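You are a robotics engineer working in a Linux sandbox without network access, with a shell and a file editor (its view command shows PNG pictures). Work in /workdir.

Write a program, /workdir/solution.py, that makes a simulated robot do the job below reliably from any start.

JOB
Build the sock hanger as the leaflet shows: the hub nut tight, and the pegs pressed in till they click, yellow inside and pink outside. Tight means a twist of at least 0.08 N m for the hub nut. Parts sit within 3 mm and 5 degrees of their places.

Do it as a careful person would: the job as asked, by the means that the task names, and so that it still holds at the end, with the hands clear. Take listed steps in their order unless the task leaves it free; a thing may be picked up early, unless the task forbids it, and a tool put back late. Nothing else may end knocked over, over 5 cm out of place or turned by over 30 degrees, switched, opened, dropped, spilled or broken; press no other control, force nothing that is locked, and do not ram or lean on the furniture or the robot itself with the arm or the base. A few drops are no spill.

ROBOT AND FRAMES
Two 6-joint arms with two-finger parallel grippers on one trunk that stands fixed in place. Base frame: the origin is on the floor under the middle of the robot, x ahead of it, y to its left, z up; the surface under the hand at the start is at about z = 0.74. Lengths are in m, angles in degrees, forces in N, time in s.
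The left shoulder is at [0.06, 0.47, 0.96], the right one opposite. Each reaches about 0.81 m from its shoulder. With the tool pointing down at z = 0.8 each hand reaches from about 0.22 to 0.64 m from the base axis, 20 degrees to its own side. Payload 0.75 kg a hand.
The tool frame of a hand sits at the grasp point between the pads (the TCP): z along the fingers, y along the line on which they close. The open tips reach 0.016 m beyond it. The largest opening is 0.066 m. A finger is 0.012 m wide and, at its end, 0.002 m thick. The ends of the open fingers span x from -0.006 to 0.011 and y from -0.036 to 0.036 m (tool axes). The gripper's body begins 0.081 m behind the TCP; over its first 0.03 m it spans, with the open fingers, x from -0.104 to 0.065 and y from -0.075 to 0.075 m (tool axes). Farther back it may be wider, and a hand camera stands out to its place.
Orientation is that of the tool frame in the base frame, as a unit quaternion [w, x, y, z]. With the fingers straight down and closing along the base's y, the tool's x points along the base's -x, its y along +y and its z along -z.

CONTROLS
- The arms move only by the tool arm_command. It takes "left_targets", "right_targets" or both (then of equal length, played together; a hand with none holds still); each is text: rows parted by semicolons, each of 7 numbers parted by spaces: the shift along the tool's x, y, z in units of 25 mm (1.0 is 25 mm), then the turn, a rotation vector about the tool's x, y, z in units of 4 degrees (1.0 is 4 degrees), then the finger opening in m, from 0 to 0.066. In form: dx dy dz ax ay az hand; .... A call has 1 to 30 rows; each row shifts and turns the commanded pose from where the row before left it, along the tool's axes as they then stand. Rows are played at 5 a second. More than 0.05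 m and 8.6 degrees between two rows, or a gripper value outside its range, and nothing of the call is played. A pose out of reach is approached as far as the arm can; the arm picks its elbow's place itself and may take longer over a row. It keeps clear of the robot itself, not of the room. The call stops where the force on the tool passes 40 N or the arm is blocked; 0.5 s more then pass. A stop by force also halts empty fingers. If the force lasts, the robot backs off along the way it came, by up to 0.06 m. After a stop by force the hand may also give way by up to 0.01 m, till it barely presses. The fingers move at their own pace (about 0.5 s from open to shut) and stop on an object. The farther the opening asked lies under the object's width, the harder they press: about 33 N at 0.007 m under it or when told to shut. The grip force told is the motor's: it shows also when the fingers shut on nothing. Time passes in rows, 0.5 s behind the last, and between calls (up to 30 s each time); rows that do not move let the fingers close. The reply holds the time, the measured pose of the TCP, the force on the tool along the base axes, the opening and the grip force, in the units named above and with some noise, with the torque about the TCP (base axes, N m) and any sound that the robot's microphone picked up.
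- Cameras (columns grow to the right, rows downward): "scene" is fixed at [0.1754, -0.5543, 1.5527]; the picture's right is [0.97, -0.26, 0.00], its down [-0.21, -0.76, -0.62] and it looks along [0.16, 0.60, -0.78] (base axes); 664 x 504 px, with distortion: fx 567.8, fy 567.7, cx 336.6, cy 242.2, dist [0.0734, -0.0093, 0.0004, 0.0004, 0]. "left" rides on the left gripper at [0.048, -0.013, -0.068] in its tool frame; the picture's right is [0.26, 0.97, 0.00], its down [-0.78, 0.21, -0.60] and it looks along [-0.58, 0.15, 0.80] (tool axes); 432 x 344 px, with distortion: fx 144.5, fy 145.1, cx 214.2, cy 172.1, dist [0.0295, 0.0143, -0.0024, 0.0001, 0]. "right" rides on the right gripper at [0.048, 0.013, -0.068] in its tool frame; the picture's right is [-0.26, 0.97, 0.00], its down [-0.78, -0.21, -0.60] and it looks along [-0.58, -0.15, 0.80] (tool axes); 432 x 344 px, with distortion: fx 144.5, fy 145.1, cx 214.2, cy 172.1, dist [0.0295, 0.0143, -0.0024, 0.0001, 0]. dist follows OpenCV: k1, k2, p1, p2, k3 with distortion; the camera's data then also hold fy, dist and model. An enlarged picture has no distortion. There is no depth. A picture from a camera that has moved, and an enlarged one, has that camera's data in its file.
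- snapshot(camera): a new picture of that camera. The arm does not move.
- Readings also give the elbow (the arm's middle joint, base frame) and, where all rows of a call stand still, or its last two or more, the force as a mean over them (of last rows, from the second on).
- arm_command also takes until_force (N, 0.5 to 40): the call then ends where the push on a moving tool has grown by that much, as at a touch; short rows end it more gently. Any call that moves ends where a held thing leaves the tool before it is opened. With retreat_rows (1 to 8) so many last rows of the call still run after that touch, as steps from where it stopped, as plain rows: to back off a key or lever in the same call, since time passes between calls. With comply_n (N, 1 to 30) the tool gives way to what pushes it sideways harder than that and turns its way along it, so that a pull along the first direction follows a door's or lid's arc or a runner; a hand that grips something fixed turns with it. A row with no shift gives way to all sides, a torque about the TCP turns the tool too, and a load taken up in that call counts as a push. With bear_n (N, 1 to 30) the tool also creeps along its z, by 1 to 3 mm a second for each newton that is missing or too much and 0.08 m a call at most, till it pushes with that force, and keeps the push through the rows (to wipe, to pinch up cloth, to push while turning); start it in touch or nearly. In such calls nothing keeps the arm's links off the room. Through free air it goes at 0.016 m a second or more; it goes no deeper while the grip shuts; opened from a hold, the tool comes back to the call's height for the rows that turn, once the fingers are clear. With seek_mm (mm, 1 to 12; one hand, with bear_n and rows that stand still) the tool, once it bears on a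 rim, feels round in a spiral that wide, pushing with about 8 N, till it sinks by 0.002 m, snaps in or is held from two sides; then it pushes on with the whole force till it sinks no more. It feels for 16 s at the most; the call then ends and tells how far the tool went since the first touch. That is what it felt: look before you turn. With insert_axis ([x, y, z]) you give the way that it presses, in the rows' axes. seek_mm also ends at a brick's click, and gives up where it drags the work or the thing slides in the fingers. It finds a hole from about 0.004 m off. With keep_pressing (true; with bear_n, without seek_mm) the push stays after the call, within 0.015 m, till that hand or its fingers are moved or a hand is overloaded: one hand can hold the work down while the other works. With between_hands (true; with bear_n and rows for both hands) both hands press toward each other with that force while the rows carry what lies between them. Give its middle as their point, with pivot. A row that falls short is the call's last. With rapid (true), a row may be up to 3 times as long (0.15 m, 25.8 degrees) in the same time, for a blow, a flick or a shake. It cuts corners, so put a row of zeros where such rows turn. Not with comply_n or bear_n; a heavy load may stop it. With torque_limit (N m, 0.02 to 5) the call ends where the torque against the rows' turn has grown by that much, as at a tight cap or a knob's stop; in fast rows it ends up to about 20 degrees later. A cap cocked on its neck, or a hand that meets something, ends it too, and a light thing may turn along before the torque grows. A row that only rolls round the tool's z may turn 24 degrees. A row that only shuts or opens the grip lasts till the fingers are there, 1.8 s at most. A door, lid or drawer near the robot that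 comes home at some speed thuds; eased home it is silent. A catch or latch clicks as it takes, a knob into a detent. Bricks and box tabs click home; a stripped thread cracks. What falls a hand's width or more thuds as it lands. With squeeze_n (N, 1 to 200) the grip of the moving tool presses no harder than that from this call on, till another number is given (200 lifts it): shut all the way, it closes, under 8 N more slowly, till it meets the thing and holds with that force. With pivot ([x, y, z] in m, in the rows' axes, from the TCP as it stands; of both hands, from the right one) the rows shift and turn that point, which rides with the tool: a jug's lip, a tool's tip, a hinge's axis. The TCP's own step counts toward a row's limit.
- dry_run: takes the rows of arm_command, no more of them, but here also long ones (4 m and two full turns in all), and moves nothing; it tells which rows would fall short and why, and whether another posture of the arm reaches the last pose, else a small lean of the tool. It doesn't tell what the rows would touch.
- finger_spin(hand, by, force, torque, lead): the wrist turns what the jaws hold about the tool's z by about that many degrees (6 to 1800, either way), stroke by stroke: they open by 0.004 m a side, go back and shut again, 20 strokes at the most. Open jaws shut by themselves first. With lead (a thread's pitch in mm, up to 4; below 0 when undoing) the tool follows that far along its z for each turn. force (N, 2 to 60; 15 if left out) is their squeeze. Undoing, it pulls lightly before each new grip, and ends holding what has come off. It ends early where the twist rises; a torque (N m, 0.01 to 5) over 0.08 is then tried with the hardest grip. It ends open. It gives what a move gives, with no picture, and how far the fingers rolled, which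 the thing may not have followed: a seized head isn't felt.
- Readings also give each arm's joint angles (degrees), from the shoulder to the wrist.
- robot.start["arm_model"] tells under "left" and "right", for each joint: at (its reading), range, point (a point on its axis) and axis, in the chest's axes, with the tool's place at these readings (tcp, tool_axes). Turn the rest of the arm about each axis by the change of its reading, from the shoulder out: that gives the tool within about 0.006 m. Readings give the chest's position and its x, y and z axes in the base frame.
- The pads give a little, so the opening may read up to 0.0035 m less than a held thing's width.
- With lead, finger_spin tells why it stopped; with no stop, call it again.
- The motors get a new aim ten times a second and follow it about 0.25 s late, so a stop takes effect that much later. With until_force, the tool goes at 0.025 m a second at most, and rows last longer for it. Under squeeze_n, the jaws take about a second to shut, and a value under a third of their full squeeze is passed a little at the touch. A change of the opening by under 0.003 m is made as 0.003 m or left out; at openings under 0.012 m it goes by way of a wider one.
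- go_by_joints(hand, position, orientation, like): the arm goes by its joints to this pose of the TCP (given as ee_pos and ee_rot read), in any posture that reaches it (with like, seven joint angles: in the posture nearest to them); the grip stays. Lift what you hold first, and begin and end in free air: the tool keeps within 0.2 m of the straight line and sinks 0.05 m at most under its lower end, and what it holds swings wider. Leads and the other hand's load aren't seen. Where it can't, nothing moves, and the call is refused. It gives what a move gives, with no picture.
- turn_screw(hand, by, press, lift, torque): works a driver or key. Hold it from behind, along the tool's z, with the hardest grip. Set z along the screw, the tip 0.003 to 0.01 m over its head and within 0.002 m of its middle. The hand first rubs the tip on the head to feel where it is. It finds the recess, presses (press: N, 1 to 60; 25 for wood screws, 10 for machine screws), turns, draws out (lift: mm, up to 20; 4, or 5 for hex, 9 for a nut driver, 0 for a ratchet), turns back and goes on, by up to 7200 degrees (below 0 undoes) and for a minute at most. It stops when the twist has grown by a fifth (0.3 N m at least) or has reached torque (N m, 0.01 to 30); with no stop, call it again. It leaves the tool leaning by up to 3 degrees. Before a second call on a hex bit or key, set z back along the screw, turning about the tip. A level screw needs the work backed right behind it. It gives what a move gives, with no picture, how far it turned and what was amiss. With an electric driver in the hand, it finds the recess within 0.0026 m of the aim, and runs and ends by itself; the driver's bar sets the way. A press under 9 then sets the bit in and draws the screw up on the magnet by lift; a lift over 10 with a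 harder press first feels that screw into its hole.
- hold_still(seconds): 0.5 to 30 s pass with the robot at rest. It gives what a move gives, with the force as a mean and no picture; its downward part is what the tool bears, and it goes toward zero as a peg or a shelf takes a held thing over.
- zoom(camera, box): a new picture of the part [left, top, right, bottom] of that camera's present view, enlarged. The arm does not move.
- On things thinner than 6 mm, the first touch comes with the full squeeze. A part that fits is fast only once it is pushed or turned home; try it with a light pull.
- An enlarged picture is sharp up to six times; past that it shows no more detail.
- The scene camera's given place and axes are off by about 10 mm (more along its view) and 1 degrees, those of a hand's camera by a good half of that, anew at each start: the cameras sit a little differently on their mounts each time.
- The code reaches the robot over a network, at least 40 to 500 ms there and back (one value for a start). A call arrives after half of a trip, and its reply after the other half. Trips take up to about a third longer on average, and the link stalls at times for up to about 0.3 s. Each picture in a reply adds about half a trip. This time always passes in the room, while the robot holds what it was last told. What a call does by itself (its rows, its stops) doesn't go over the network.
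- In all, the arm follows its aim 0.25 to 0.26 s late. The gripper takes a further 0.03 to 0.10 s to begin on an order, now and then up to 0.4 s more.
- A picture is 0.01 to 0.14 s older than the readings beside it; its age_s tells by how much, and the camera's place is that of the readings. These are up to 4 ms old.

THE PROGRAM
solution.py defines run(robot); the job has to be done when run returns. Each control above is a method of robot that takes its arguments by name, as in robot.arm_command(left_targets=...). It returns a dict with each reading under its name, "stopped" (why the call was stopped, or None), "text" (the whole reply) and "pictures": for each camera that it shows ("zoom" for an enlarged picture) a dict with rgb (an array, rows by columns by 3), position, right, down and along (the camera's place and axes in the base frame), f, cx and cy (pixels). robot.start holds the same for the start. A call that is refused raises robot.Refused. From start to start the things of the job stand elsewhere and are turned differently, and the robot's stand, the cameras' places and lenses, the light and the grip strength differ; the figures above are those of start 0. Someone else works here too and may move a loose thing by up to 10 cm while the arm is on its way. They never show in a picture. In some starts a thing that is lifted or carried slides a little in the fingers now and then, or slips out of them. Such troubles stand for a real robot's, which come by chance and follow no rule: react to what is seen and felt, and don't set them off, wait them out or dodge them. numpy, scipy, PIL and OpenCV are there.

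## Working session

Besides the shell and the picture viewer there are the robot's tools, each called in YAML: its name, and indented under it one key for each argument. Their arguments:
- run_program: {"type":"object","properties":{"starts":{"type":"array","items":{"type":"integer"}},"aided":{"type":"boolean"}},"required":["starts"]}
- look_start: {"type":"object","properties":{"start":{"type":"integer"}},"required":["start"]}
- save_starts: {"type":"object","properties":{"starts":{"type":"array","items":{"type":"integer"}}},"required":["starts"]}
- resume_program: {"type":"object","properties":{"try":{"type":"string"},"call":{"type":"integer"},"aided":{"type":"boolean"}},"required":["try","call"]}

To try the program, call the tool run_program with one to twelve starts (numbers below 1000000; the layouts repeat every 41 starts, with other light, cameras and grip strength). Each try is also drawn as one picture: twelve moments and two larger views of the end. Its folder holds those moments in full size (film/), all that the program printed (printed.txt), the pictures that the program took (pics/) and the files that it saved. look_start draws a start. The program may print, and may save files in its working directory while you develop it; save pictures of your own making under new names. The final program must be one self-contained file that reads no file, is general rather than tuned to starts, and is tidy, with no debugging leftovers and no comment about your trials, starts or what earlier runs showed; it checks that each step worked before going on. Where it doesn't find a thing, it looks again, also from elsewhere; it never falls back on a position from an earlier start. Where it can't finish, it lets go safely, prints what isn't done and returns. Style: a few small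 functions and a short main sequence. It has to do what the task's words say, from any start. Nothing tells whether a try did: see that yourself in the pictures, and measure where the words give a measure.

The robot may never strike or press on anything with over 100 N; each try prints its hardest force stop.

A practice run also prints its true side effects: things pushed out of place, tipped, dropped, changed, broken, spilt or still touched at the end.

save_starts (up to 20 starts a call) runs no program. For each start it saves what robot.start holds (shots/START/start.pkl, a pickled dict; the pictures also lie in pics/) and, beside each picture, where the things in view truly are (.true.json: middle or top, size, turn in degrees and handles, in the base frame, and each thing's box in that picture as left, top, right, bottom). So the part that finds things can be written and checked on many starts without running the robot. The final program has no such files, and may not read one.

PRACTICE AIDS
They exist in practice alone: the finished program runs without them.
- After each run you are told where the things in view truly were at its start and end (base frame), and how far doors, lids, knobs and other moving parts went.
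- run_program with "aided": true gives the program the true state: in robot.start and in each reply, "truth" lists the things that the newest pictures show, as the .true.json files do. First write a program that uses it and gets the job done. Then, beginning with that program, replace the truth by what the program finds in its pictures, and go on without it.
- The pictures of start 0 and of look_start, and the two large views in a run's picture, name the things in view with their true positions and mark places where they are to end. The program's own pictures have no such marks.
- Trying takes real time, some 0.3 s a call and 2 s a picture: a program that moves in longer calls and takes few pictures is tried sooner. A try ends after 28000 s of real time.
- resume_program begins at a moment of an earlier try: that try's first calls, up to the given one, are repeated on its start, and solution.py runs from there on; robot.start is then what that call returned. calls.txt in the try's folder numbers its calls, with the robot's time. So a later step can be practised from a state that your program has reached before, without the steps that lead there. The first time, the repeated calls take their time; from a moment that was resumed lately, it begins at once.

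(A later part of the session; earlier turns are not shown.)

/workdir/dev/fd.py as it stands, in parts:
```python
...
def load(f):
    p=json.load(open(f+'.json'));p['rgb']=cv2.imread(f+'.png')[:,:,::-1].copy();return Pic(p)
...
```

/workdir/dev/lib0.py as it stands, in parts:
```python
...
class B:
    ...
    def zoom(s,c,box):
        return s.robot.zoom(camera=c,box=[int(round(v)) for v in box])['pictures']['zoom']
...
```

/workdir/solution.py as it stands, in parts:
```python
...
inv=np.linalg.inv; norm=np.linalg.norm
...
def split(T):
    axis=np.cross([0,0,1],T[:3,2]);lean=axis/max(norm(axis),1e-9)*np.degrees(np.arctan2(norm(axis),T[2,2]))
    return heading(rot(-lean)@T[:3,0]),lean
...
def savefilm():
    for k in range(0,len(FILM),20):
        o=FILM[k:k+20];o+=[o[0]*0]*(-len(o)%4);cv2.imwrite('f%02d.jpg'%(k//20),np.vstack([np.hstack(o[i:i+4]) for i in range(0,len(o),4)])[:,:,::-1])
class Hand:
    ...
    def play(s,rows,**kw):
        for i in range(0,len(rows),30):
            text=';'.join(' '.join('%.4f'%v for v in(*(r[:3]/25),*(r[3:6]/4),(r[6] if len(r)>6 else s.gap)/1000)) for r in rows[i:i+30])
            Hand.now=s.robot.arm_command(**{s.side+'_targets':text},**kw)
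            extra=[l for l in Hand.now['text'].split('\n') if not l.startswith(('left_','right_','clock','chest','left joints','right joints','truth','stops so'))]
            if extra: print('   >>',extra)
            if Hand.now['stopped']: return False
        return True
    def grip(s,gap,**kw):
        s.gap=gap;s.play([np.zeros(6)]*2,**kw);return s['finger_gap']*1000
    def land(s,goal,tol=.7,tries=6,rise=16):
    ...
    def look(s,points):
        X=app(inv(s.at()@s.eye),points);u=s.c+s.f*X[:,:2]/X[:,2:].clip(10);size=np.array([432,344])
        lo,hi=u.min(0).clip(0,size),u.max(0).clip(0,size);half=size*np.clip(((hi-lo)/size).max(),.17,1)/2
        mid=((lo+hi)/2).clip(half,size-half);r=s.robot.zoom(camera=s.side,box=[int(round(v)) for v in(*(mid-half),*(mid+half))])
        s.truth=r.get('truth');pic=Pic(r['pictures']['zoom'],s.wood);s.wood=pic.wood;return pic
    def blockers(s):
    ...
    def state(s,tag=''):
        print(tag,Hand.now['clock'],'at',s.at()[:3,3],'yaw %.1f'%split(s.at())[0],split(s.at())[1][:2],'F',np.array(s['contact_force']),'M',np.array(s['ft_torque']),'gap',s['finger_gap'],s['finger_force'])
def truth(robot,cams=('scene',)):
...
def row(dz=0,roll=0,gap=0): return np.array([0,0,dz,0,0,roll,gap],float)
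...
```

View /workdir/dev/a.png

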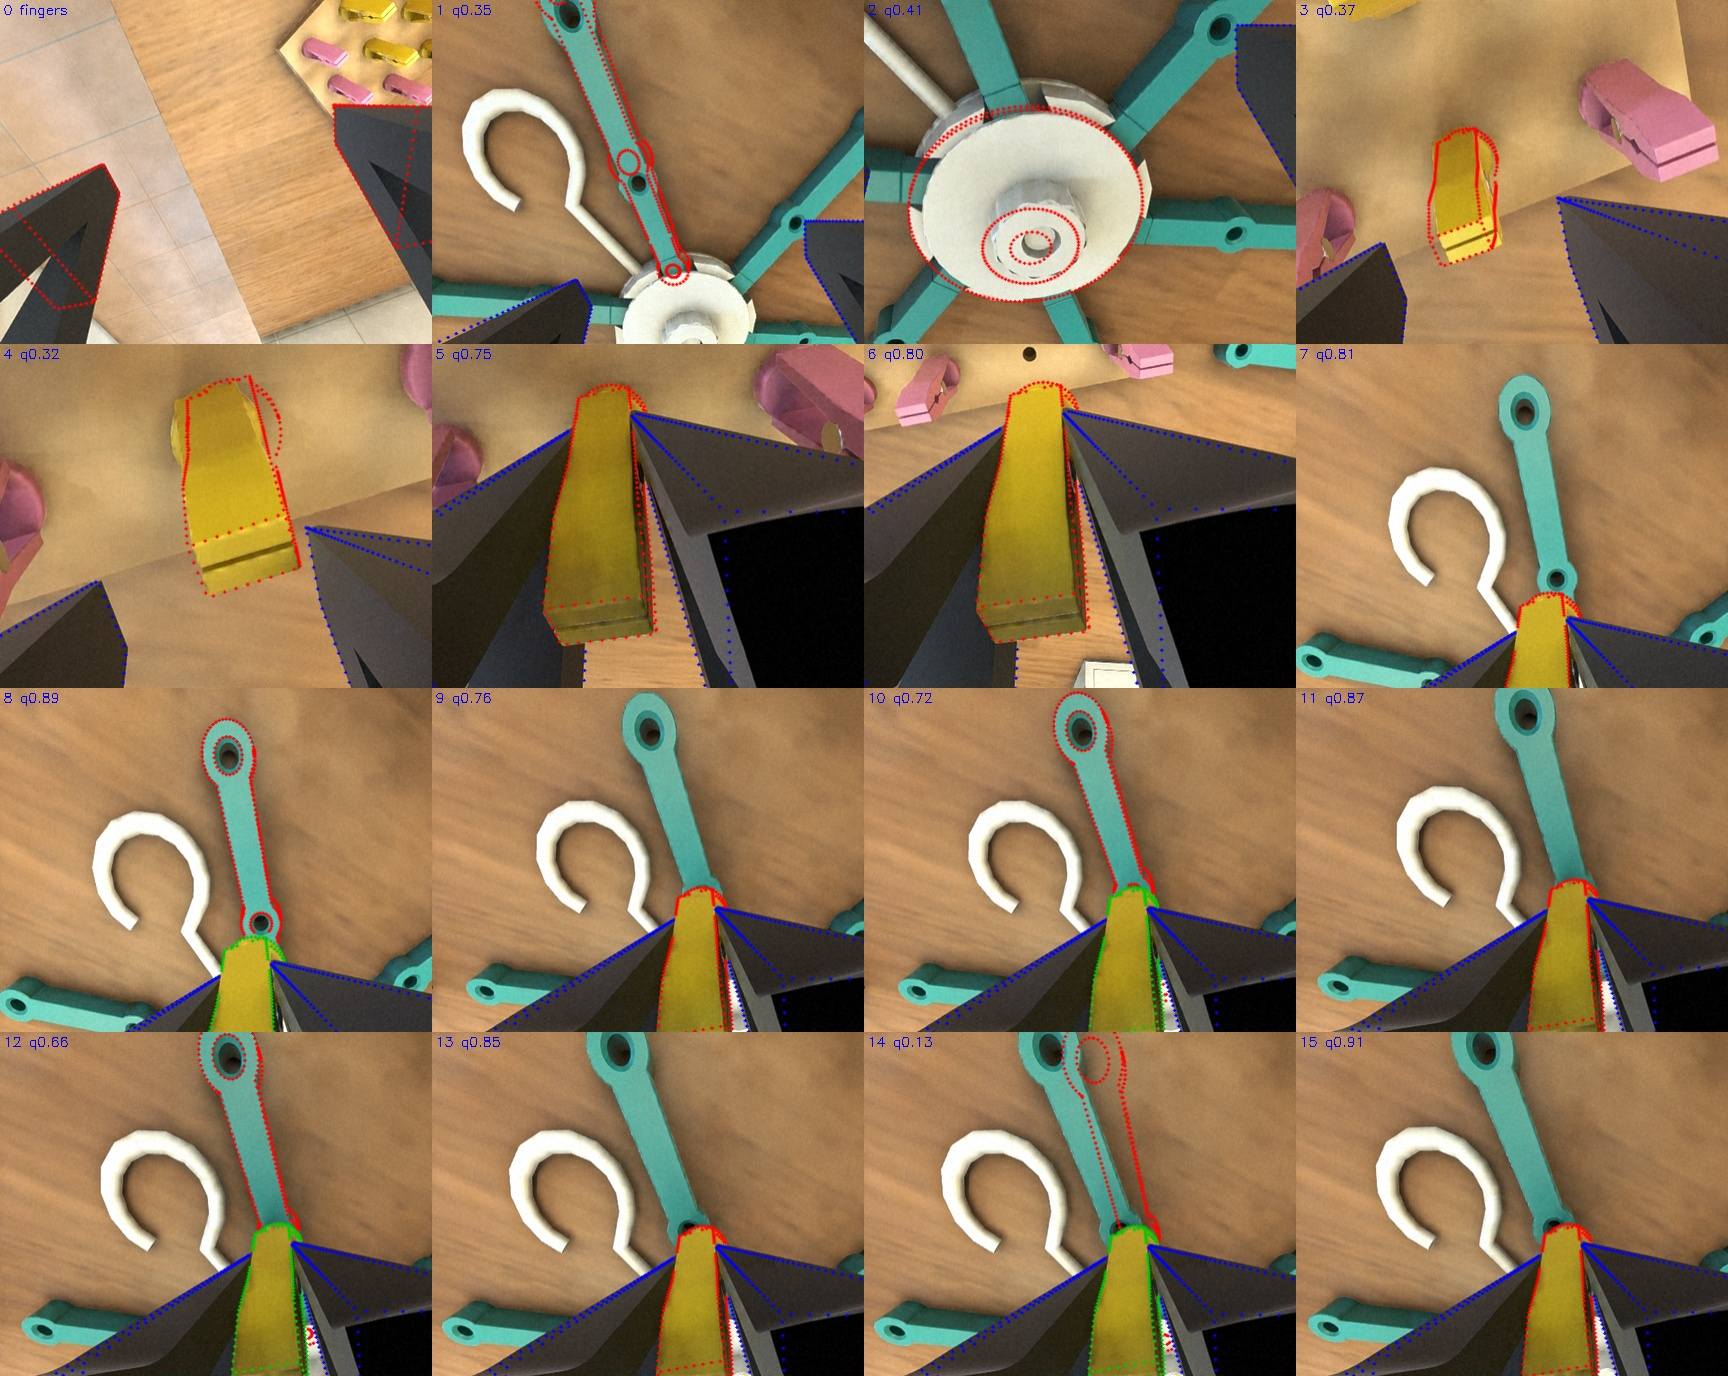

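```bash
cd /workdir; python - <<'E'
import pickle,numpy as np,json,glob
np.set_printoptions(precision=3,suppress=True,linewidth=200)
s=pickle.load(open('shots/0/start.pkl','rb'));m=s['arm_model']['left']
print({k:v for k,v in m.items() if k!='joints'})
for j in m['joints']: print(j)
print([k for k in s])
for k in range(40):
    s=pickle.load(open(f'shots/{k}/start.pkl','rb'));T=[]
    for f in glob.glob(f'shots/{k}/pics/*.true.json'): T+=json.load(open(f))['things']
    print(k,[t['foot_top_z'][0] for t in T if 'arm' in t['name']][0],s['chest position'][2],np.round(s['left_ee_pos'],2),np.round(s['right_ee_pos'],2),end=' ; ' if k%2==0 else '\n')
E
grep -n "class Kin" -A28 dev/lib0.py | cut -c1-200
```

```text
{'at': [61.9, 26.67, 0.0, 52.15, 0.02, 102.53, 61.57], 'range': [[-175.0, 175.0], [-104.0, 70.0], [0.0, 0.0], [2.0, 178.0], [-175.0, 175.0], [-105.0, 126.0], [-175.0, 175.0]], 'point': [[0.06, 0.47, -0.048], [0.06, 0.47, 0.0], [0.06, 0.47, 0.0], [0.1485, 0.3043, 0.2413], [0.2409, 0.1312, 0.2801], [0.2871, 0.0446, 0.2995], [0.2859, 0.0468, 0.1948]], 'axis': [[0.0, 0.0, -1.0], [0.8821, 0.471, 0.0], [0.0, 0.0, 0.0], [0.8821, 0.471, 0.0], [-0.462, 0.8654, -0.1939], [0.8822, 0.4709, -0.0003], [0.0114, -0.0207, 0.9997]], 'slides': [False, False, False, False, False, False, False], 'tcp': [0.2849, 0.0488, 0.0998], 'tool_axes': [[-0.9999, 0.0049, 0.0107], [0.0051, 0.9998, 0.0206], [-0.0106, 0.0207, -0.9997]]}
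43:class Kin:
44-    def __init__(s,start,h):
45-        m=start['arm_model'][h]; k=[0,1,3,4,5,6]; s.k=k
46-        s.at=np.radians(m['at'])[k]; s.pt=np.array(m['point'])[k]+start['chest position']; s.ax=np.array(m['axis'])[k]
47-        s.ax/=np.linalg.norm(s.ax,axis=1)[:,None]
48-        s.tcp=np.array(m['tcp'])+start['chest position']; s.R=Rot.from_matrix(np.array(m['tool_axes']).T)
49-        s.rng=np.radians(m['range'])[k]
50-    def fk(s,q):
51-        R=np.eye(3); t=np.zeros(3); A=[];P=[]
52-        for i in range(6):
53-            A.append(R@s.ax[i]); P.append(R@s.pt[i]+t)
54-            Ri=cv2.Rodrigues(s.ax[i]*(q[i]-s.at[i]))[0]
55-            t=t+R@(s.pt[i]-Ri@s.pt[i]); R=R@Ri
56-        p=R@s.tcp+t; A=np.array(A)
57-        return p,Rot.from_matrix(R)*s.R,np.vstack([np.cross(A,p-np.array(P)).T,A.T])
58-    def ik(s,p,R,q):
59-        q=np.array(q,float)
60-        for _ in range(20):
61-            p0,R0,J=s.fk(q); e=np.r_[p-p0,(R*R0.inv()).as_rotvec()]
62-            if np.abs(e).max()<1e-6: break
63-            q+=np.linalg.solve(J.T@J+1e-7*np.eye(6),J.T@e)
64-        return q
65-def wrap(a): return (a+180)%360-180
66-SH={'left':np.array([.06,.47]),'right':np.array([.06,-.47])}
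67-def azim(h,p): return np.degrees(np.arctan2(*(np.array(p[:2])-SH[h])[::-1]))
68-def split(R):
69-    z=R.apply([0,0,-1.]); ax=np.cross([0,0,1.],z); n=np.linalg.norm(ax)
70-    lean=ax/max(n,1e-9)*np.arctan2(n,z[2]); x=(Rot.from_rotvec(-lean)*R).apply([1.,0,0])
71-    return np.degrees(np.arctan2(x[1],x[0])),leanTraceback (most recent call last):
  File "<stdin>", line 5, in <module>
KeyError: 'joints'
```

View /workdir/dev/m1.png

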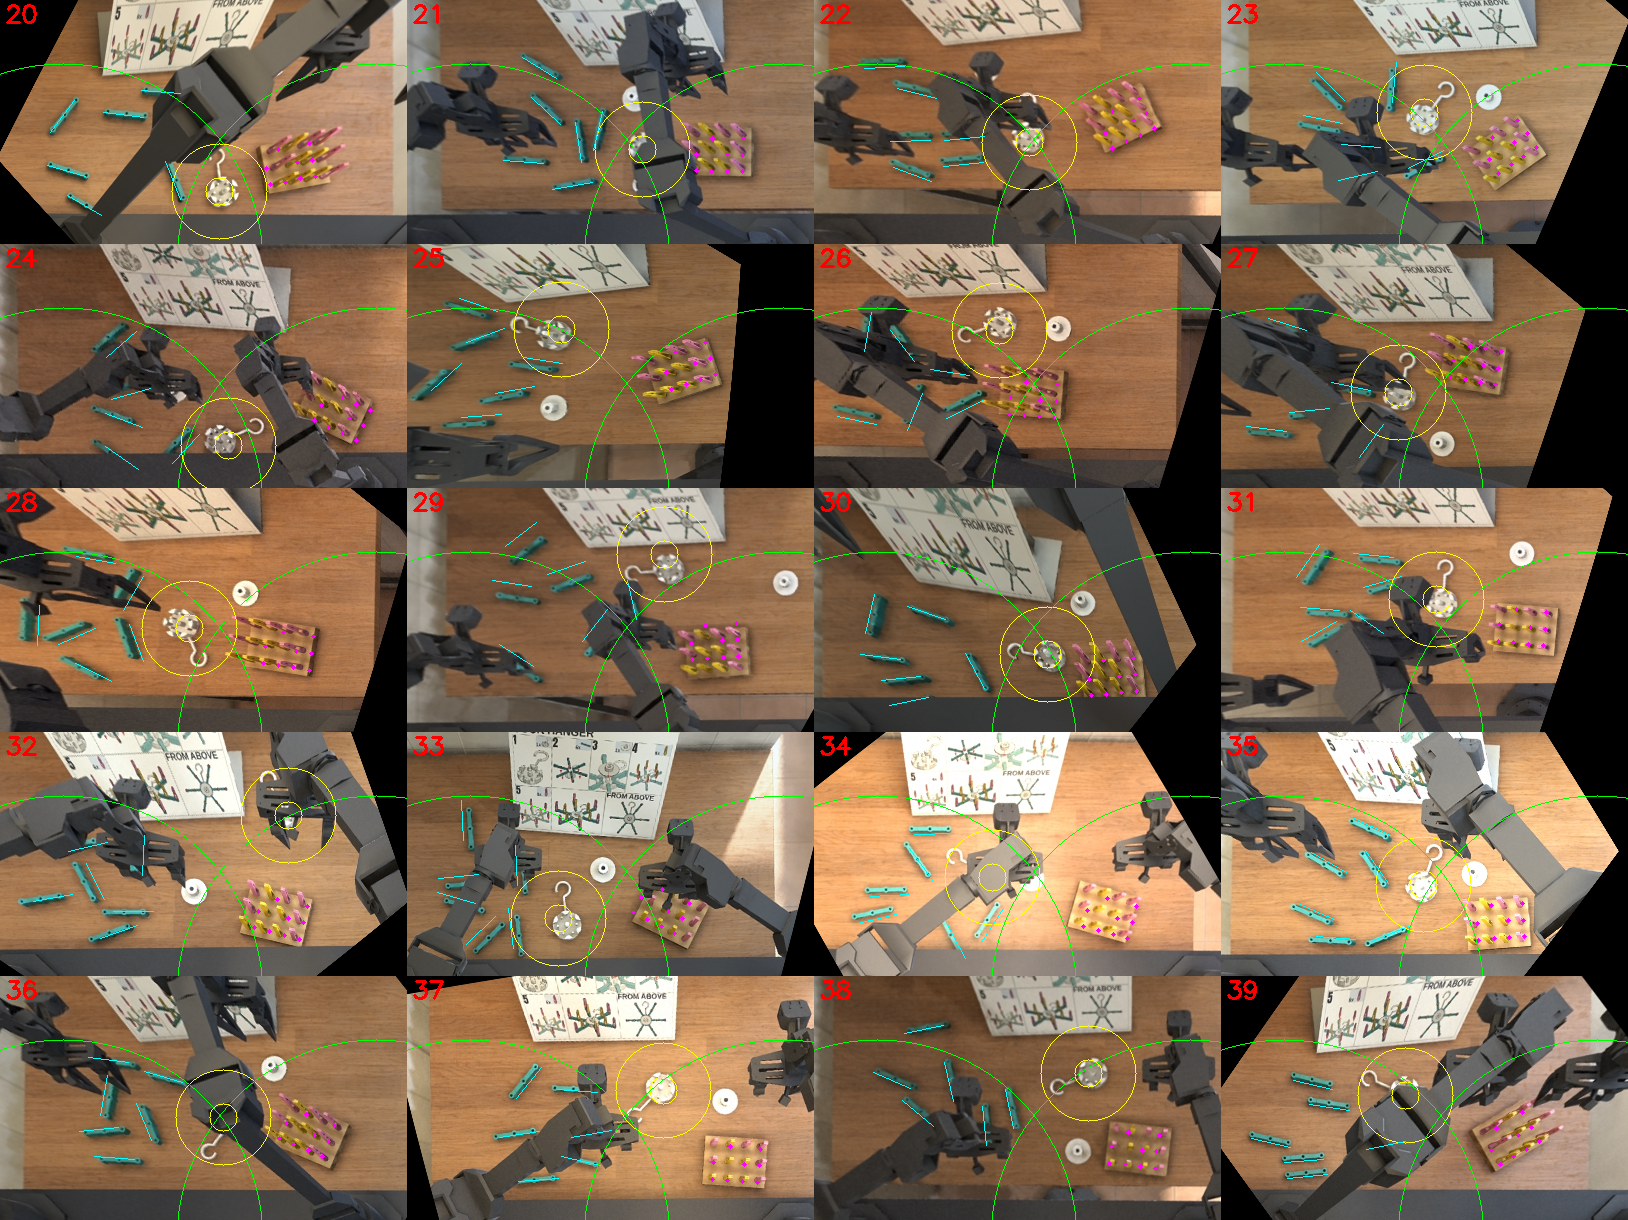

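View /workdir/shots/5/pics/000_left.png

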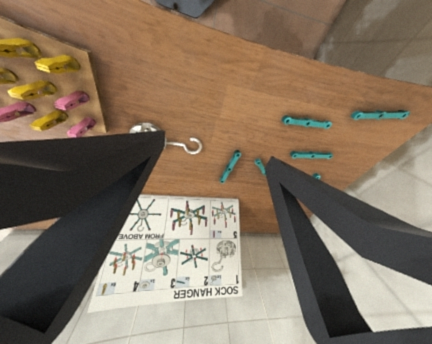

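```bash
cd /workdir; mkdir -p src; cat > src/a_geometry.py <<'E'
"""Builds the sock hanger: arms on the hub's pins, the nut on top, then the yellow and the pink pegs.

Lengths are in mm and angles in degrees; a pose is a 4x4 matrix. Parts are found by fitting their
edges in the hand cameras' pictures, and a held part is steered by what one picture shows of it
and of its seat.
"""
import cv2
import numpy as np
from numpy.linalg import inv, norm
from scipy.spatial import ConvexHull
from scipy.spatial.transform import Rotation


class Trouble(Exception):
    """A step did not work out."""


# ---------------------------------------------------------------- poses

def rot(vector):
    return cv2.Rodrigues(np.radians(np.array(vector, float)))[0]


def pose(x=0., y=0., z=0., yaw=0., lean=(0, 0, 0)):
    T = np.eye(4)
    T[:3, :3] = rot(lean) @ rot([0, 0, yaw])
    T[:3, 3] = x, y, z
    return T


def frame(R, position):
    T = pose(*position)
    T[:3, :3] = Rotation.from_matrix(R).as_matrix()
    return T


def carried(T, points):
    return np.asarray(points) @ T[:3, :3].T + T[:3, 3]


def six(T):
    """Shift and rotation vector of a pose."""
    return np.r_[T[:3, 3], np.degrees(Rotation.from_matrix(T[:3, :3]).as_rotvec())]


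def wrap(angle, span=360):
    return (angle + span / 2) % span - span / 2


def heading(v):
    return np.degrees(np.arctan2(v[1], v[0]))


def lean_of(T):
    axis = np.cross([0, 0, 1], T[:3, 2])
    return axis / max(norm(axis), 1e-9) * np.degrees(np.arctan2(norm(axis), T[2, 2]))


def yaw_of(T):
    return heading(rot(-lean_of(T)) @ T[:3, 0])


def level(T):
    return pose(*T[:3, 3], yaw_of(T))


def raised(T, height):
    return pose(z=height) @ T


# ---------------------------------------------------------------- shapes

def ring(radius, z, x=0., y=0., n=24):
    a = np.arange(n) * 2 * np.pi / n
    return np.c_[x + radius * np.cos(a), y + radius * np.sin(a), np.full(n, z)]


def cylinder(radius, z0, z1, x=0., n=24):
    return np.vstack([ring(radius, z0, x, n=n), ring(radius, z1, x, n=n)])


def prism(corners, z0, z1):
    return np.array([(x, y, z) for x, y in corners for z in (z0, z1)], float)


def box(x0, x1, half, z0, z1):
    return prism([(x0, half), (x0, -half), (x1, half), (x1, -half)], z0, z1)


def rod(a, b, radius, z):
    section = ring(radius, 0, n=12)[:, [2, 0, 1]] @ rot([0, 0, heading(np.subtract(b, a))]).T
    return np.vstack([section + (*a, z), section + (*b, z)])


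class Shape:
    """Convex solids and flat loops of one colour, with points spaced along their edges."""

    def __init__(self, colour, solids, loops=()):
        self.colour, self.solids = colour, [np.array(s, float) for s in solids]
        self.corners = np.vstack(self.solids)
        self.middle = (self.corners.min(0) + self.corners.max(0)) / 2
        self.radius = norm(self.corners - self.middle, axis=1).max()
        self.planes, lines, up = [], [], np.array([0, 0, 1.])
        for k, solid in enumerate(self.solids):
            hull = ConvexHull(solid)
            self.planes.append(np.unique(hull.equations.round(5), axis=0))
            for i, (corners, neighbours) in enumerate(zip(hull.simplices, hull.neighbors)):
                for j, other in enumerate(neighbours):
                    n1, n2 = hull.equations[i, :3], hull.equations[other, :3]
                    if other > i and n1 @ n2 < .9999:
                        lines.append((*solid[np.delete(corners, j)], n1, n2, k))
        lines += [(a, b, up, up, -1) for loop in loops for a, b in zip(loop, np.roll(loop, 1, 0))]
        rows = []
        for a, b, n1, n2, k in lines:
            n = max(1, round(norm(b - a) / 1.5))
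            rows += [[*(a + t * (b - a)), *(b - a) / norm(b - a), *n1, *n2, k] for t in (np.arange(n) + .5) / n]
        rows = np.array(rows)
        for k, planes in enumerate(self.planes):
            inside = (rows[:, :3] @ planes[:, :3].T + planes[:, 3]).max(1) < .05
            rows = rows[~inside | (rows[:, 12] == k) | (rows[:, 12] < 0)]
        self.points, self.tangents, self.n1, self.n2 = np.split(rows[:, :12], 4, 1)
        self.crease = ((self.n1 * self.n2).sum(1) < .8) | (rows[:, 12] < 0)

    def hides(self, points, eye, margin):
        rays, hidden = eye - points, np.zeros(len(points), bool)
        near = norm(np.cross(rays, self.middle - points), axis=1) < (self.radius + 1) * norm(rays, axis=1)
        for planes in self.planes if near.any() else ():
            rate = rays[near] @ planes[:, :3].T
            t = (margin - points[near] @ planes[:, :3].T - planes[:, 3]) / np.where(abs(rate) < 1e-9, 1e-9, rate)
            hidden[near] |= np.where(rate < 0, t, 0).max(1).clip(0) < np.where(rate >= 0, t, 1).min(1).clip(None, 1)
        return hidden

    def visible(self, T, others):
        """The edge points that a camera sees; all poses are in the camera's frame."""
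        eye = inv(T)[:3, 3]
        front1, front2 = (((eye - self.points) * n).sum(1) > 0 for n in (self.n1, self.n2))
        seen = np.flatnonzero((self.crease & (front1 | front2)) | (front1 != front2))
        seen = seen[~self.hides(self.points[seen], eye, -.15)]
        for shape, place in others:
            seen = seen[~shape.hides(carried(inv(place) @ T, self.points[seen]), inv(place)[:3, 3], .7)]
        return seen


def fingers(gap, length):
    """Both fingers in the hand frame: origin between the tips, z toward the wrist, x toward the camera."""
    return Shape('dark', [[(x, side * (gap / 2 + y), z) for z in (.01, length) for x, y in (
        (5.1 + .275 * z, .128 * z), (5.1 + .192 * z, .433 * z), (-5.1 - .345 * z, .09 * z), (-5.1 - .345 * z, .433 * z))]
        for side in (1, -1)])


WEDGE = prism([(42.85, 0), (40.35, 12.65), (31.2, 3.25), (31.2, -3.25), (40.35, -12.65)], 3, 15.6)
HOOK = [(43, 0), (90, 0)]
SEATS = [pose(yaw=30 + 60 * k) @ pose(28) for k in range(6)]
HUB = Shape('white', [cylinder(43, 0, 3, n=48), cylinder(7.9, 3, 15.8), cylinder(5.9, 15.8, 29.3)]
            + [rod(a, b, 3.3, 3) for a, b in zip(HOOK, HOOK[1:])]
            + [carried(pose(yaw=60 * k), WEDGE) for k in range(6)]
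            + [carried(seat, cylinder(3.5, 3, 13.9)) for seat in SEATS])
HOLES = {'yellow': pose(55, 0, 15.5), 'pink': pose(110, 0, 15.5)}
ARM = Shape('teal', [cylinder(8.4, 3.7, 15.5), cylinder(8.7, 0, 15.5, 55), cylinder(8.7, 0, 15.5, 110),
                     box(0, 19.5, 5.85, 3.7, 15.5), box(18.5, 110, 5.85, 0, 15.5)],
            [ring(3.8, 15.5), ring(4.7, 15.5, 55), ring(4.7, 15.5, 110)])
NUT = Shape('white', [cylinder(37.6, 1.4, 4, n=48)], [ring(6.15, 19), ring(14.4, 19)])
PEG_SIDE = [(8.9, 4.8), (6.1, 32.5), (6.5, 48.5), (3.5, 62.4)]
PEGS = {colour: Shape(colour, [cylinder(9, 0, 4.8)] + [np.vstack([box(-x, x, 6, z, z) for x, z in PEG_SIDE[k:k + 2]])
                                                       for k in range(3)]) for colour in HOLES}
SLOTS = [pose(x, y) for x in (-50, 0, 50) for y in (-69, -23, 23, 69)]
BOARD_TOP = 17.6


class Part:
    """A shape within a model. give weighs how firmly each of its six freedoms is tied to its home."""

    def __init__(self, shape, home=np.eye(4), give=None, parent=None):
        self.shape, self.home, self.give, self.parent = shape, home, give, parent
        self.place, self.match = self.rest(), 0.

    def rest(self):
        return self.parent.place @ self.home if self.parent else self.home


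E
cat > src/b_vision.py <<'E'
# ---------------------------------------------------------------- pictures

class Picture:
    """A picture without distortion, with its colours sorted against that of the wooden table."""

    def __init__(self, data, eye, wood):
        self.eye, self.f, self.centre = eye, data['f'], np.array([data['cx'], data['cy']])
        self.image = cv2.GaussianBlur(data['rgb'].astype(np.float32), (0, 0), .7)
        self.size = np.array(self.image.shape[1::-1])
        log = np.log(cv2.GaussianBlur(self.image, (0, 0), .8) + 8)
        a, b, bright = log[..., 1] - log[..., 0], log[..., 2] - log[..., 1], self.image.max(2)
        if wood is None:
            brown = (a > -.55) & (a < -.17) & (b > -.55) & (b < -.17) & (bright > 70)
            wood = (np.median(a[brown]), np.median(b[brown])) if brown.mean() > .02 else (-.3, -.36)
        self.wood, a, b = wood, a - wood[0], b - wood[1]
        teal = a > .47
        dark = (bright < 100) & ~teal & (a + b > .2) & (a > .05)
        self.masks = dict(teal=teal, dark=dark, white=(a + b > .3) & (a > .12) & ~teal & ~dark,
                          pink=(b - a > .3) & (a < .08), yellow=(b < -.25) & ~teal)

    def pixels(self, points):
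        return self.centre + self.f * points[..., :2] / np.maximum(points[..., 2:], 1)

    def sample(self, image, points, outside=0.):
        """The image's values where these points of the base frame appear."""
        at = self.pixels(carried(inv(self.eye), points)).clip(-9, 9999).astype(np.float32)
        return cv2.remap(image.astype(np.float32), at[..., 0], at[..., 1], cv2.INTER_LINEAR, borderValue=outside)

    def outline(self, placed, shrink=1):
        out = np.zeros(self.size[::-1] // shrink, np.uint8)
        for shape, T in placed:
            for solid in shape.solids:
                corners = ((self.pixels(carried(T, solid)) + .5) / shrink - .5).clip(-2000, 2000)
                cv2.fillConvexPoly(out, cv2.convexHull((corners * 8).astype(np.int32)), 1, shift=3)
        return out

    def edges(self, points, tangents, reach):
        """For each model point: its normal in the picture, the nearest edge along that, and the edge's weight."""
        at = self.pixels(points)
        along = self.pixels(points + .1 * tangents) - at
        along /= norm(along, axis=1)[:, None] + 1e-12
        normal = np.c_[-along[:, 1], along[:, 0]]
        steps, profile = np.arange(-reach - 2, reach + 2.1, .5), 0
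        for side in (-1, 0, 1):
            grid = ((at + side * along)[:, None] + steps[:, None] * normal[:, None]).astype(np.float32)
            profile += cv2.remap(self.image, grid[..., 0], grid[..., 1], cv2.INTER_LINEAR,
                                 borderMode=cv2.BORDER_REPLICATE) / 3
        slope, steps = norm(profile[:, 2:] - profile[:, :-2], axis=2), steps[2:-2]
        before, peak, after = slope[:, :-2], slope[:, 1:-1], slope[:, 2:]
        score = ((peak > before) & (peak >= after) & (peak > 4)) * np.sqrt(peak.clip(0, 60)) * np.exp(-.75 * (steps / reach) ** 2)
        best = np.arange(len(at)), score.argmax(1)
        before, peak, after, found = before[best], peak[best], after[best], score[best] > 0
        offset = steps[best[1]] + .25 * (before - after) / np.minimum(before - 2 * peak + after, -1e-6)
        return normal, (at * normal).sum(1) + np.where(found, offset, 0), found * peak.clip(0, 30) / 30

    def shows(self, points):
        at = self.pixels(points)
        return (at > 2).all(1) & (at < self.size - 3).all(1) & (points[:, 2] > 10)


def search(picture, parts, guesses, reach, blockers, shrink=3):
    """Slides the model's outline over the patches of its colours. Returns the poses, the best first."""
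    colours = {part.shape.colour for part in parts}
    field = np.any([picture.masks[c] for c in colours | ({'pink', 'yellow'} if len(parts) > 1 else set())], 0) * 2. - 1
    if 'dark' not in colours:
        field[picture.masks['dark'] | (picture.outline(blockers) > 0)] = 0
    w, h = picture.size // shrink
    field = cv2.resize(field[:h * shrink, :w * shrink].astype(np.float32), (int(w), int(h)), interpolation=cv2.INTER_AREA)
    centre, found = np.mean([carried(part.place, part.shape.middle) for part in parts], 0), []
    for T in guesses:
        T, scale = T.copy(), picture.f / max(carried(T, centre)[2], 20) / shrink
        for span in (int(reach * scale) + 1, max(2, int(reach * scale / 3))):
            body = picture.outline([(part.shape, T @ part.place) for part in parts], shrink).astype(np.float32)
            template = body - 2 * cv2.GaussianBlur(body, (0, 0), 3 * scale) * (1 - body)
            _, score, _, (u, v) = cv2.minMaxLoc(cv2.matchTemplate(np.pad(field, span), template, cv2.TM_CCORR))
            middle = carried(T, centre)
            ray = middle / middle[2] + np.array([u - span, v - span, 0]) * shrink / picture.f
            T[:3, 3] += ray * (middle @ T[:3, 2]) / (ray @ T[:3, 2]) - middle
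        found.append((score / (norm(template) + 1), T))
    return [T for _, T in sorted(found, key=lambda entry: -entry[0])]


def track(picture, parts, T, blockers, give, rest):
    """Fits the model's edges to the picture's. Returns its pose, the share of edges that match, and the parts' places."""
    places, matches = [part.place for part in parts], [0.] * len(parts)
    ties = np.concatenate([np.zeros(6) + give] + [part.give or [1e6] * 6 for part in parts])
    for turn, reach in enumerate((14, 10, 8, 6, 5, 3, 2, 2)):
        placed = [(part.shape, T @ place) for part, place in zip(parts, places)]
        if turn in (0, 2, 5):
            seen = [shape.visible(P, placed[:k] + placed[k + 1:] + blockers) for k, (shape, P) in enumerate(placed)]
        seen = [i[picture.shows(carried(P, shape.points[i]))] for i, (shape, P) in zip(seen, placed)]
        owner = np.repeat(np.arange(len(parts)), [len(i) for i in seen])
        if len(owner) < 20:
            return T, 0., places, matches
        own = [part.shape.points[i] for part, i in zip(parts, seen)]
        normal, target, strength = picture.edges(
            np.vstack([carried(P, points) for (_, P), points in zip(placed, own)]),
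            np.vstack([shape.tangents[i] @ P[:3, :3].T for (shape, P), i in zip(placed, seen)]), reach)
        for step in range(4):
            model = np.vstack([carried(place, points) for place, points in zip(places, own)])
            X = carried(T, model)
            error = target - (picture.pixels(X) * normal).sum(1)
            weight = strength / (1 + (4 * error / reach) ** 2) ** (2 if step else 1)
            pull = picture.f / X[:, 2:] * np.c_[normal, -(normal * X[:, :2]).sum(1) / X[:, 2]] @ T[:3, :3]
            J = np.zeros((len(X), len(ties)))
            J[:, :6] = np.c_[pull, np.radians(np.cross(model, pull))]
            strain = [six(inv(T) @ rest)] + [np.zeros(6)] * len(parts)
            for k, part in enumerate(parts):
                if part.give:
                    local = pull[owner == k] @ places[k][:3, :3]
                    J[owner == k, 6 * k + 6:6 * k + 12] = np.c_[local, np.radians(np.cross(own[k], local))]
                    strain[k + 1] = six(inv(places[k]) @ part.rest())
            damping = np.tile([1, 1, 1, .3, .3, .3], len(parts) + 1) * reach / 2
            change = np.linalg.solve(J.T @ (J * weight[:, None]) + np.diag(ties + damping),
                                     J.T @ (weight * error) + ties * np.concatenate(strain))
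            T, *places = [P @ pose(*d[:3], lean=d[3:]) for P, d in zip([T] + places, change.reshape(-1, 6))]
    good = (abs(error) < 1) & (strength > 0)
    return T, good.mean(), places, [good[owner == k].sum() / max(20, len(i)) for k, i in enumerate(seen)]


def fit(picture, parts, guesses, blockers=(), reach=0, give=0, rest=None):
    """The model's pose in the base frame and how well it matches; loose parts get their new places."""
    view = inv(picture.eye)
    blockers, starts = [(shape, view @ T) for shape, T in blockers], [view @ T for T in guesses]
    if reach:
        scaled = [frame(T[:3, :3], T[:3, 3] * scale) for T in starts for scale in (.92, 1, 1.08)]
        starts = search(picture, parts, scaled, reach, blockers)[:3]
    fits = [track(picture, parts, T, blockers, give, T if rest is None else view @ rest) for T in starts]
    T, match, places, matches = max(fits, key=lambda result: result[1])
    for part, place, part.match in zip(parts, places, matches):
        part.place = place
    return picture.eye @ T, match


E
cat > src/c_hand.py <<'E'
# ---------------------------------------------------------------- hands

TIP = pose(3.6, 0, 16, lean=(180, 0, 0))
WRIST = np.array([-3.6, 0, 216])
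TABLE = 740.


class Hand:
    """One arm. Its poses are those of the hand frame, corrected for the tilt that its readings miss."""
    reply = None

    def __init__(self, robot, side):
        self.robot, self.side, self.sign = robot, side, 1 if side == 'left' else -1
        self.shoulder = np.array([60., 470 * self.sign, 960])
        self.gap, self.tilt, self.table, self.wood, self.held = 66, np.eye(3), TABLE, None, None
        data = robot.start['pictures'][side]
        self.f, self.centre = data['f'], np.array([data['cx'], data['cy']])
        self.size = np.array(data['rgb'].shape[1::-1])
        Hand.reply = robot.start
        self.camera = inv(self.at()) @ frame(np.c_[data['right'], data['down'], data['along']],
                                             1000 * np.array(data['position']))

    def read(self, name):
        return np.array(Hand.reply[f'{self.side}_{name}'])

    def width(self):
        return 1000 * float(self.read('finger_gap'))

    def bearing(self, T):
        return heading(T[:3, 3] - self.shoulder)

    def skew(self, T):
        Z = rot([0, 0, self.bearing(T)])
        return Z @ self.tilt @ Z.T

    def at(self):
        T = frame(Rotation.from_quat(np.roll(self.read('ee_rot'), -1)).as_matrix(), 1000 * self.read('ee_pos'))
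        return frame(self.skew(T) @ T[:3, :3], T[:3, 3]) @ TIP

    def straighten(self, T):
        """Learns the hand's tilt from a thing that lies flat on the table, and returns that thing's pose anew."""
        before = self.at()
        Z = rot([0, 0, self.bearing(before)])
        self.tilt = Z.T @ rot(-lean_of(T)) @ Z @ self.tilt
        return level(self.at() @ inv(before) @ T)

    def rows(self, goals, step):
        """Steps in the tool's own axes that lead through the goals; the wrist rolls the way that avoids its stop."""
        poses = [self.at()]
        for goal in goals:
            start = poses[-1]
            ends = [np.clip(wrap(yaw_of(T) - self.bearing(T) - 180), -174, 174) + self.bearing(T) for T in (start, goal)]
            turn, tip = ends[1] - ends[0], lean_of(goal) - lean_of(start)
            n = int(np.ceil(max(1, norm((goal - start)[:3, 3]) / step, (abs(turn) + norm(tip)) / 8)))
            poses += [pose(*(start + t * (goal - start))[:3, 3], yaw_of(start) + t * turn, lean_of(start) + t * tip)
                      for t in np.arange(1, n + 1) / n]
        tools = [frame(self.skew(T).T @ T[:3, :3], T[:3, 3]) for T in (H @ inv(TIP) for H in poses)]
        return [six(inv(a) @ b) for a, b in zip(tools, tools[1:])]

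    def targets(self, rows):
        return {f'{self.side}_targets': ';'.join(
            ' '.join(f'{v:.4f}' for v in (*row[:3] / 25, *row[3:] / 4, self.gap / 1000)) for row in rows)}

    def play(self, rows, **options):
        """False if the call was stopped."""
        for i in range(0, len(rows), 30):
            Hand.reply = self.robot.arm_command(**self.targets(rows[i:i + 30]), **options)
            if Hand.reply['stopped']:
                return False
        return True

    def move(self, *goals, step=35):
        return self.play(self.rows(goals, step))

    def grip(self, gap):
        self.gap = gap
        self.play([np.zeros(6)] * 2)

    def land(self, goal, tries=1, rise=16):
        """Comes down on the goal, always from the same side, so that the joints' friction acts alike each time."""
        aside, aim = pose(*rot([0, 0, self.bearing(goal)]) @ [3, 7, rise + 2]), goal
        for attempt in range(tries):
            self.move(aside @ aim, raised(aim, rise), aim, step=4)
            miss = (self.at() - goal)[:3, 3]
            if norm(miss * [1, 1, .5]) < .8:
                break
            aim = pose(*.35 * miss) @ goal if attempt else goal

    def look(self, points=None):
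        """A picture enlarged to these points, or the whole view."""
        corners = np.r_[0, 0, self.size]
        if points is not None:
            X = carried(inv(self.at() @ self.camera), points)
            at = (self.centre + self.f * X[:, :2] / X[:, 2:].clip(10)).clip(0, self.size)
            half = self.size * np.clip((np.ptp(at, axis=0) / self.size).max(), .17, 1) / 2
            middle = ((at.min(0) + at.max(0)) / 2).clip(half, self.size - half)
            corners = np.r_[middle - half, middle + half]
        reply = self.robot.zoom(camera=self.side, box=[int(round(v)) for v in corners])
        Hand.reply = {**Hand.reply, **reply}
        picture = Picture(reply['pictures']['zoom'], self.at() @ self.camera, self.wood)
        self.wood = picture.wood
        return picture

    def blockers(self):
        held = [(self.held.shape, self.at() @ self.held.place)] if self.held else []
        return [(fingers(self.width(), 70), self.at())] + held

    def find_fingers(self):
        """Measures where the camera really sits, from the outline of the fingers."""
        self.grip(62)
        picture = self.look(carried(self.at(), box(-20, 20, 50, -10, 20)))
        picture.image = picture.image.max(2, keepdims=True).repeat(3, 2).clip(75, 135) * 2
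        T, match = fit(picture, [Part(fingers(self.width(), 30))], [self.at()], reach=22, give=[0, 0, 0, 300, 300, 300])
        if match < .4 or norm((T - self.at())[:3, 3]) > 25:
            raise Trouble(f'the {self.side} camera does not show its fingers')
        self.camera = inv(T) @ picture.eye


E
cat > src/z_debug.py <<'E'


# ================================================================ development only
import pickle, time
np.set_printoptions(precision=1, suppress=True, linewidth=220)
FILM = []
def draw(picture, items, tag=''):
    im = picture.rgb.copy(); view = inv(picture.eye); items = [(m, view @ T, c) for m, T, c in items]
    for k, (m, T, c) in enumerate(items):
        X = carried(T, m.points[m.visible(T, [(a, b) for j, (a, b, _) in enumerate(items) if j != k])])
        for u in picture.pixels(X[X[:, 2] > 10]): cv2.circle(im, tuple(int(round(a * 16)) for a in u.clip(-2e3, 2e3)), 10, c, -1, cv2.LINE_AA, 4)
    im = cv2.resize(im, (432, 344)); cv2.putText(im, '%d %s' % (len(FILM), tag), (3, 14), 0, .5, (0, 0, 255), 1); FILM.append(im)
def savefilm():
    for k in range(0, len(FILM), 20):
        o = FILM[k:k + 20]; o += [o[0] * 0] * (-len(o) % 4); cv2.imwrite('f%02d.jpg' % (k // 20), np.vstack([np.hstack(o[i:i + 4]) for i in range(0, len(o), 4)])[:, :, ::-1])
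_pinit = Picture.__init__
def _p(self, data, eye, wood): _pinit(self, data, eye, wood); self.rgb = data['rgb']; self.data = data
Picture.__init__ = _p
_fit = fit
def fit(picture, parts, guesses, blockers=(), **kw):
    T, q = _fit(picture, parts, guesses, blockers, **kw)
    draw(picture, [(p.shape, T @ p.place, (255, 0, 0)) for p in parts] + [(m, P, (0, 0, 255)) for m, P in blockers], 'q%.2f t%.0f' % (q, Hand.reply['clock']))
    return T, q
_play = Hand.play
def _pl(self, rows, **kw):
    ok = _play(self, rows, **kw)
    extra = [l for l in Hand.reply['text'].split('\n') if not l.startswith(('left_', 'right_', 'clock', 'chest', 'left joints', 'right joints', 'truth', 'stops so'))]
    if extra: print('   >>', Hand.reply['clock'], extra)
    return ok
Hand.play = _pl
def state(h, tag=''):
    print(tag, 't', Hand.reply['clock'], 'at', h.at()[:3, 3], 'yaw %.1f' % yaw_of(h.at()), lean_of(h.at())[:2], 'F', h.read('contact_force'), 'M', h.read('ft_torque') * 100, 'gap %.1f' % h.width())
_run = run
def run(robot):
    t = time.process_time()
    try: _run(robot)
    finally: savefilm(); print('cpu %.0f' % (time.process_time() - t), 'frames', len(FILM))
E
cat > dev/x1.py <<'E'
def run(robot):
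    L,R=Hand(robot,'left'),Hand(robot,'right');out=[]
    for h in (L,R): h.move(pose(300,450*h.sign,1000,180))
    for h in (L,R):
        for x,lean in((310,0),(360,17),(410,34)):
            h.move(pose(x,200*h.sign,1040,180-15*h.sign,(0,-lean,0)))
            if lean==0: c=h.camera.copy();h.find_fingers();print(six(inv(c)@h.camera));h.grip(66)
            p=h.look();out.append((h.side,p.data,p.eye,h.at(),h.wood,Hand.reply.get('truth')));draw(p,[])
        h.move(pose(300,450*h.sign,1000,180))
    pickle.dump(out,open('survey.pkl','wb'))
    for z in (743,800,900,1000):
      for lean in (0,30,50):
        lo,hi=400,820
        for i in range(7):
            r=(lo+hi)/2;t=robot.dry_run(**L.targets([sum(L.rows([pose(60+r,470,z,180,(0,-lean,0))],1e9),0*np.zeros(6)) if 0 else six(inv(L.at()@inv(TIP))@pose(60+r,470,z,180,(0,-lean,0))@inv(TIP))]))['text']
            if 'every row is in reach' in t: lo=r
            else: hi=r;why=t
        W=carried(pose(lo,0,z-960,180,(0,-lean,0)),WRIST);print(z,lean,lo,W,why[:150])
E
cat > build.sh <<'E'
#!/bin/sh
# usage: build.sh [experiment]   (no argument: the final program)
if [ -z "$1" ]; then cat src/[a-y]_*.py > solution.py; else cat src/[a-y]_*.py $1 src/z_debug.py > solution.py; fi
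E
chmod +x build.sh; ./build.sh dev/x1.py; python -c "import solution"; python - <<'E'
import pickle,numpy as np,json,glob
o=[]
for k in range(40):
    s=pickle.load(open(f'shots/{k}/start.pkl','rb'));T=[]
    for f in glob.glob(f'shots/{k}/pics/*.true.json'): T+=json.load(open(f))['things']
    P={tuple(t['centre'][:2]):t['yaw'] for t in T if 'peg' in t['name']};a=np.radians(np.median(list(P.values())));Q=np.array(list(P))*1000@np.array([[np.cos(a),-np.sin(a)],[np.sin(a),np.cos(a)]]);Q-=Q.min(0)
    err=max(abs((Q[:,0]+25)%50-25).max(),abs((Q[:,1]+23)%46-23).max())
    o.append('%d z%d yaw%d..%d %dx%d e%.0f'%(k,[t['foot_top_z'][0] for t in T if 'arm' in t['name']][0]*1000,min(P.values()),max(P.values()),*Q.max(0).round(),err))
print('; '.join(o))
E
```

```text
0 z740 yaw34..34 101x138 e1; 1 z740 yaw9..9 101x139 e1; 2 z740 yaw5..5 100x139 e1; 3 z740 yaw-29..-29 101x138 e1; 4 z740 yaw26..26 101x138 e1; 5 z740 yaw-4..-4 101x139 e1; 6 z740 yaw-10..-10 101x139 e1; 7 z740 yaw-22..-22 101x138 e1; 8 z740 yaw11..11 100x139 e1; 9 z740 yaw-32..-32 101x139 e1; 10 z740 yaw-32..-32 100x139 e1; 11 z740 yaw11..11 101x139 e1; 12 z740 yaw28..28 100x138 e1; 13 z740 yaw31..31 101x139 e1; 14 z740 yaw-11..-11 101x138 e1; 15 z740 yaw17..17 100x138 e1; 16 z740 yaw28..28 100x139 e1; 17 z740 yaw-13..-13 101x138 e1; 18 z740 yaw26..26 100x139 e1; 19 z740 yaw-21..-21 101x139 e1; 20 z740 yaw11..11 100x139 e1; 21 z740 yaw-1..-1 101x138 e1; 22 z740 yaw26..26 100x139 e1; 23 z740 yaw34..34 100x138 e1; 24 z740 yaw-26..-26 101x139 e1; 25 z740 yaw18..18 101x139 e1; 26 z740 yaw-4..-4 101x138 e1; 27 z740 yaw-9..-9 101x138 e1; 28 z740 yaw-8..-8 101x139 e1; 29 z740 yaw4..4 101x138 e1; 30 z740 yaw6..6 100x138 e1; 31 z740 yaw-5..-5 101x139 e1; 32 z740 yaw-14..-14 100x138 e1; 33 z740 yaw-27..-27 100x139 e1; 34 z740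 yaw-15..-15 101x139 e1; 35 z740 yaw4..4 101x139 e1; 36 z740 yaw-23..-23 100x138 e0; 37 z740 yaw-4..-4 101x139 e2; 38 z740 yaw-6..-6 100x139 e1; 39 z740 yaw31..31 101x139 e1
```

run_program:
  starts: [26]
  aided: true

```text
start 26: the program ran to its end; ended at 34 s after 106 calls; force stops 0; side effects: none; picture: runs/022_start26/film.png
truly, at the start (base frame, m): hanger hub middle [0.577, 0.15, 0.755], turned 18.0 degrees; hanger arm middle [0.32, 0.532, 0.748], turned -102.0 degrees; hanger arm middle [0.586, 0.498, 0.748], turned 170.0 degrees; hanger arm middle [0.354, 0.209, 0.748], turned -63.0 degrees; hanger arm middle [0.465, 0.252, 0.748], turned -98.0 degrees; hanger arm middle [0.346, 0.358, 0.748], turned 158.0 degrees; hanger arm middle [0.544, 0.395, 0.748], turned -143.0 degrees; yellow hanger peg middle [0.435, 0.023, 0.783], turned -4.0 degrees; pink hanger peg middle [0.429, -0.069, 0.783], turned -4.0 degrees; yellow hanger peg middle [0.335, 0.029, 0.783], turned -4.0 degrees; pink hanger peg middle [0.329, -0.062, 0.783], turned -4.0 degrees; yellow hanger peg middle [0.332, -0.016, 0.783], turned -4.0 degrees; pink hanger peg middle [0.388, 0.072, 0.783], turned -4.0 degrees; yellow hanger peg middle [0.382, -0.02, 0.783], turned -4.0 degrees; pink hanger peg middle [0.379, -0.066, 0.783], turned -4.0 degrees; yellow hanger peg middle [0.338, 0.075, 0.783], turned -4.0 degrees
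truly, at the end (base frame, m): hanger hub middle [0.577, 0.15, 0.755], turned 18.0 degrees; hanger arm middle [0.32, 0.532, 0.748], turned -102.0 degrees; hanger arm middle [0.586, 0.498, 0.748], turned 170.0 degrees; hanger arm middle [0.354, 0.209, 0.748], turned -63.0 degrees; hanger arm middle [0.465, 0.252, 0.748], turned -98.0 degrees; hanger arm middle [0.346, 0.358, 0.748], turned 158.0 degrees; hanger arm middle [0.544, 0.395, 0.748], turned -143.0 degrees; yellow hanger peg middle [0.435, 0.023, 0.783], turned -4.0 degrees; pink hanger peg middle [0.429, -0.069, 0.783], turned -4.0 degrees; yellow hanger peg middle [0.335, 0.029, 0.783], turned -4.0 degrees; pink hanger peg middle [0.329, -0.062, 0.783], turned -4.0 degrees; yellow hanger peg middle [0.332, -0.016, 0.783], turned -4.0 degrees; pink hanger peg middle [0.388, 0.072, 0.783], turned -4.0 degrees; yellow hanger peg middle [0.382, -0.02, 0.783], turned -4.0 degrees; pink hanger peg middle [0.379, -0.066, 0.783], turned -4.0 degrees; yellow hanger peg middle [0.338, 0.075, 0.783], turned -4.0 degrees
[ 8.1 -4.9 -4.4  0.   0.  -0. ]
[ 0.8  3.1 -1.3  0.  -0.   0. ]
743 0 596.875 [600.5  -0.   -1. ] left hand would fall short: row 1 (row 1: joint 2 at its end (1 is at the shoulder); short by 0.005 m and 0.0 degrees; no clear posture reaches the la
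743 30 698.59375 [593.7  -0.  -28.1] left hand would fall short: row 1 (row 1: joint 2 at its end (1 is at the shoulder); short by 0.004 m and 0.0 degrees; no clear posture reaches the la
743 50 741.25 [578.1  -0.  -75.4] left hand would fall short: row 1 (row 1: joint 2 at its end (1 is at the shoulder); short by 0.004 m and 0.0 degrees; no clear posture reaches the la
800 0 600.15625 [603.8  -0.   56. ] left hand would fall short: row 1 (row 1: joint 2 at its end (1 is at the shoulder); short by 0.005 m and 0.0 degrees; no clear posture reaches the la
800 30 708.4375 [603.6  -0.   28.9] left hand would fall short: row 1 (row 1: joint 2 at its end (1 is at the shoulder); short by 0.007 m and 0.0 degrees; no clear posture reaches the la
800 50 760.9375 [597.8  -0.  -18.4] left hand would fall short: row 1 (row 1: joint 2 at its end (1 is at the shoulder); short by 0.007 m and 1.0 degrees; no clear posture reaches the la
900 0 583.75 [587.4  -0.  156. ] left hand would fall short: row 1 (row 1: the arm is stretched; short by 0.007 m and 0.0 degrees; no clear posture reaches the last pose from here; it
900 30 695.3125 [590.4  -0.  128.9] left hand would fall short: row 1 (row 1: the arm is stretched; short by 0.004 m and 0.0 degrees; no clear posture reaches the last pose from here; it
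900 50 764.21875 [601.1  -0.   81.6] left hand would fall short: row 1 (row 1: joint 2 at its end (1 is at the shoulder); short by 0.007 m and 0.0 degrees; no clear posture reaches the la
1000 0 547.65625 [551.3  -0.  256. ] left hand would fall short: row 1 (row 1: the arm is stretched; short by 0.005 m and 0.0 degrees; no clear posture reaches the last pose from here; it
1000 30 665.78125 [560.9  -0.  228.9] left hand would fall short: row 1 (row 1: the arm is stretched; short by 0.004 m and 0.0 degrees; no clear posture reaches the last pose from here; it
1000 50 741.25 [578.1  -0.  181.6] left hand would fall short: row 1 (row 1: the arm is stretched; short by 0.006 m and 0.0 degrees; no clear posture reaches the last pose from here; it
cpu 0 frames 8
```

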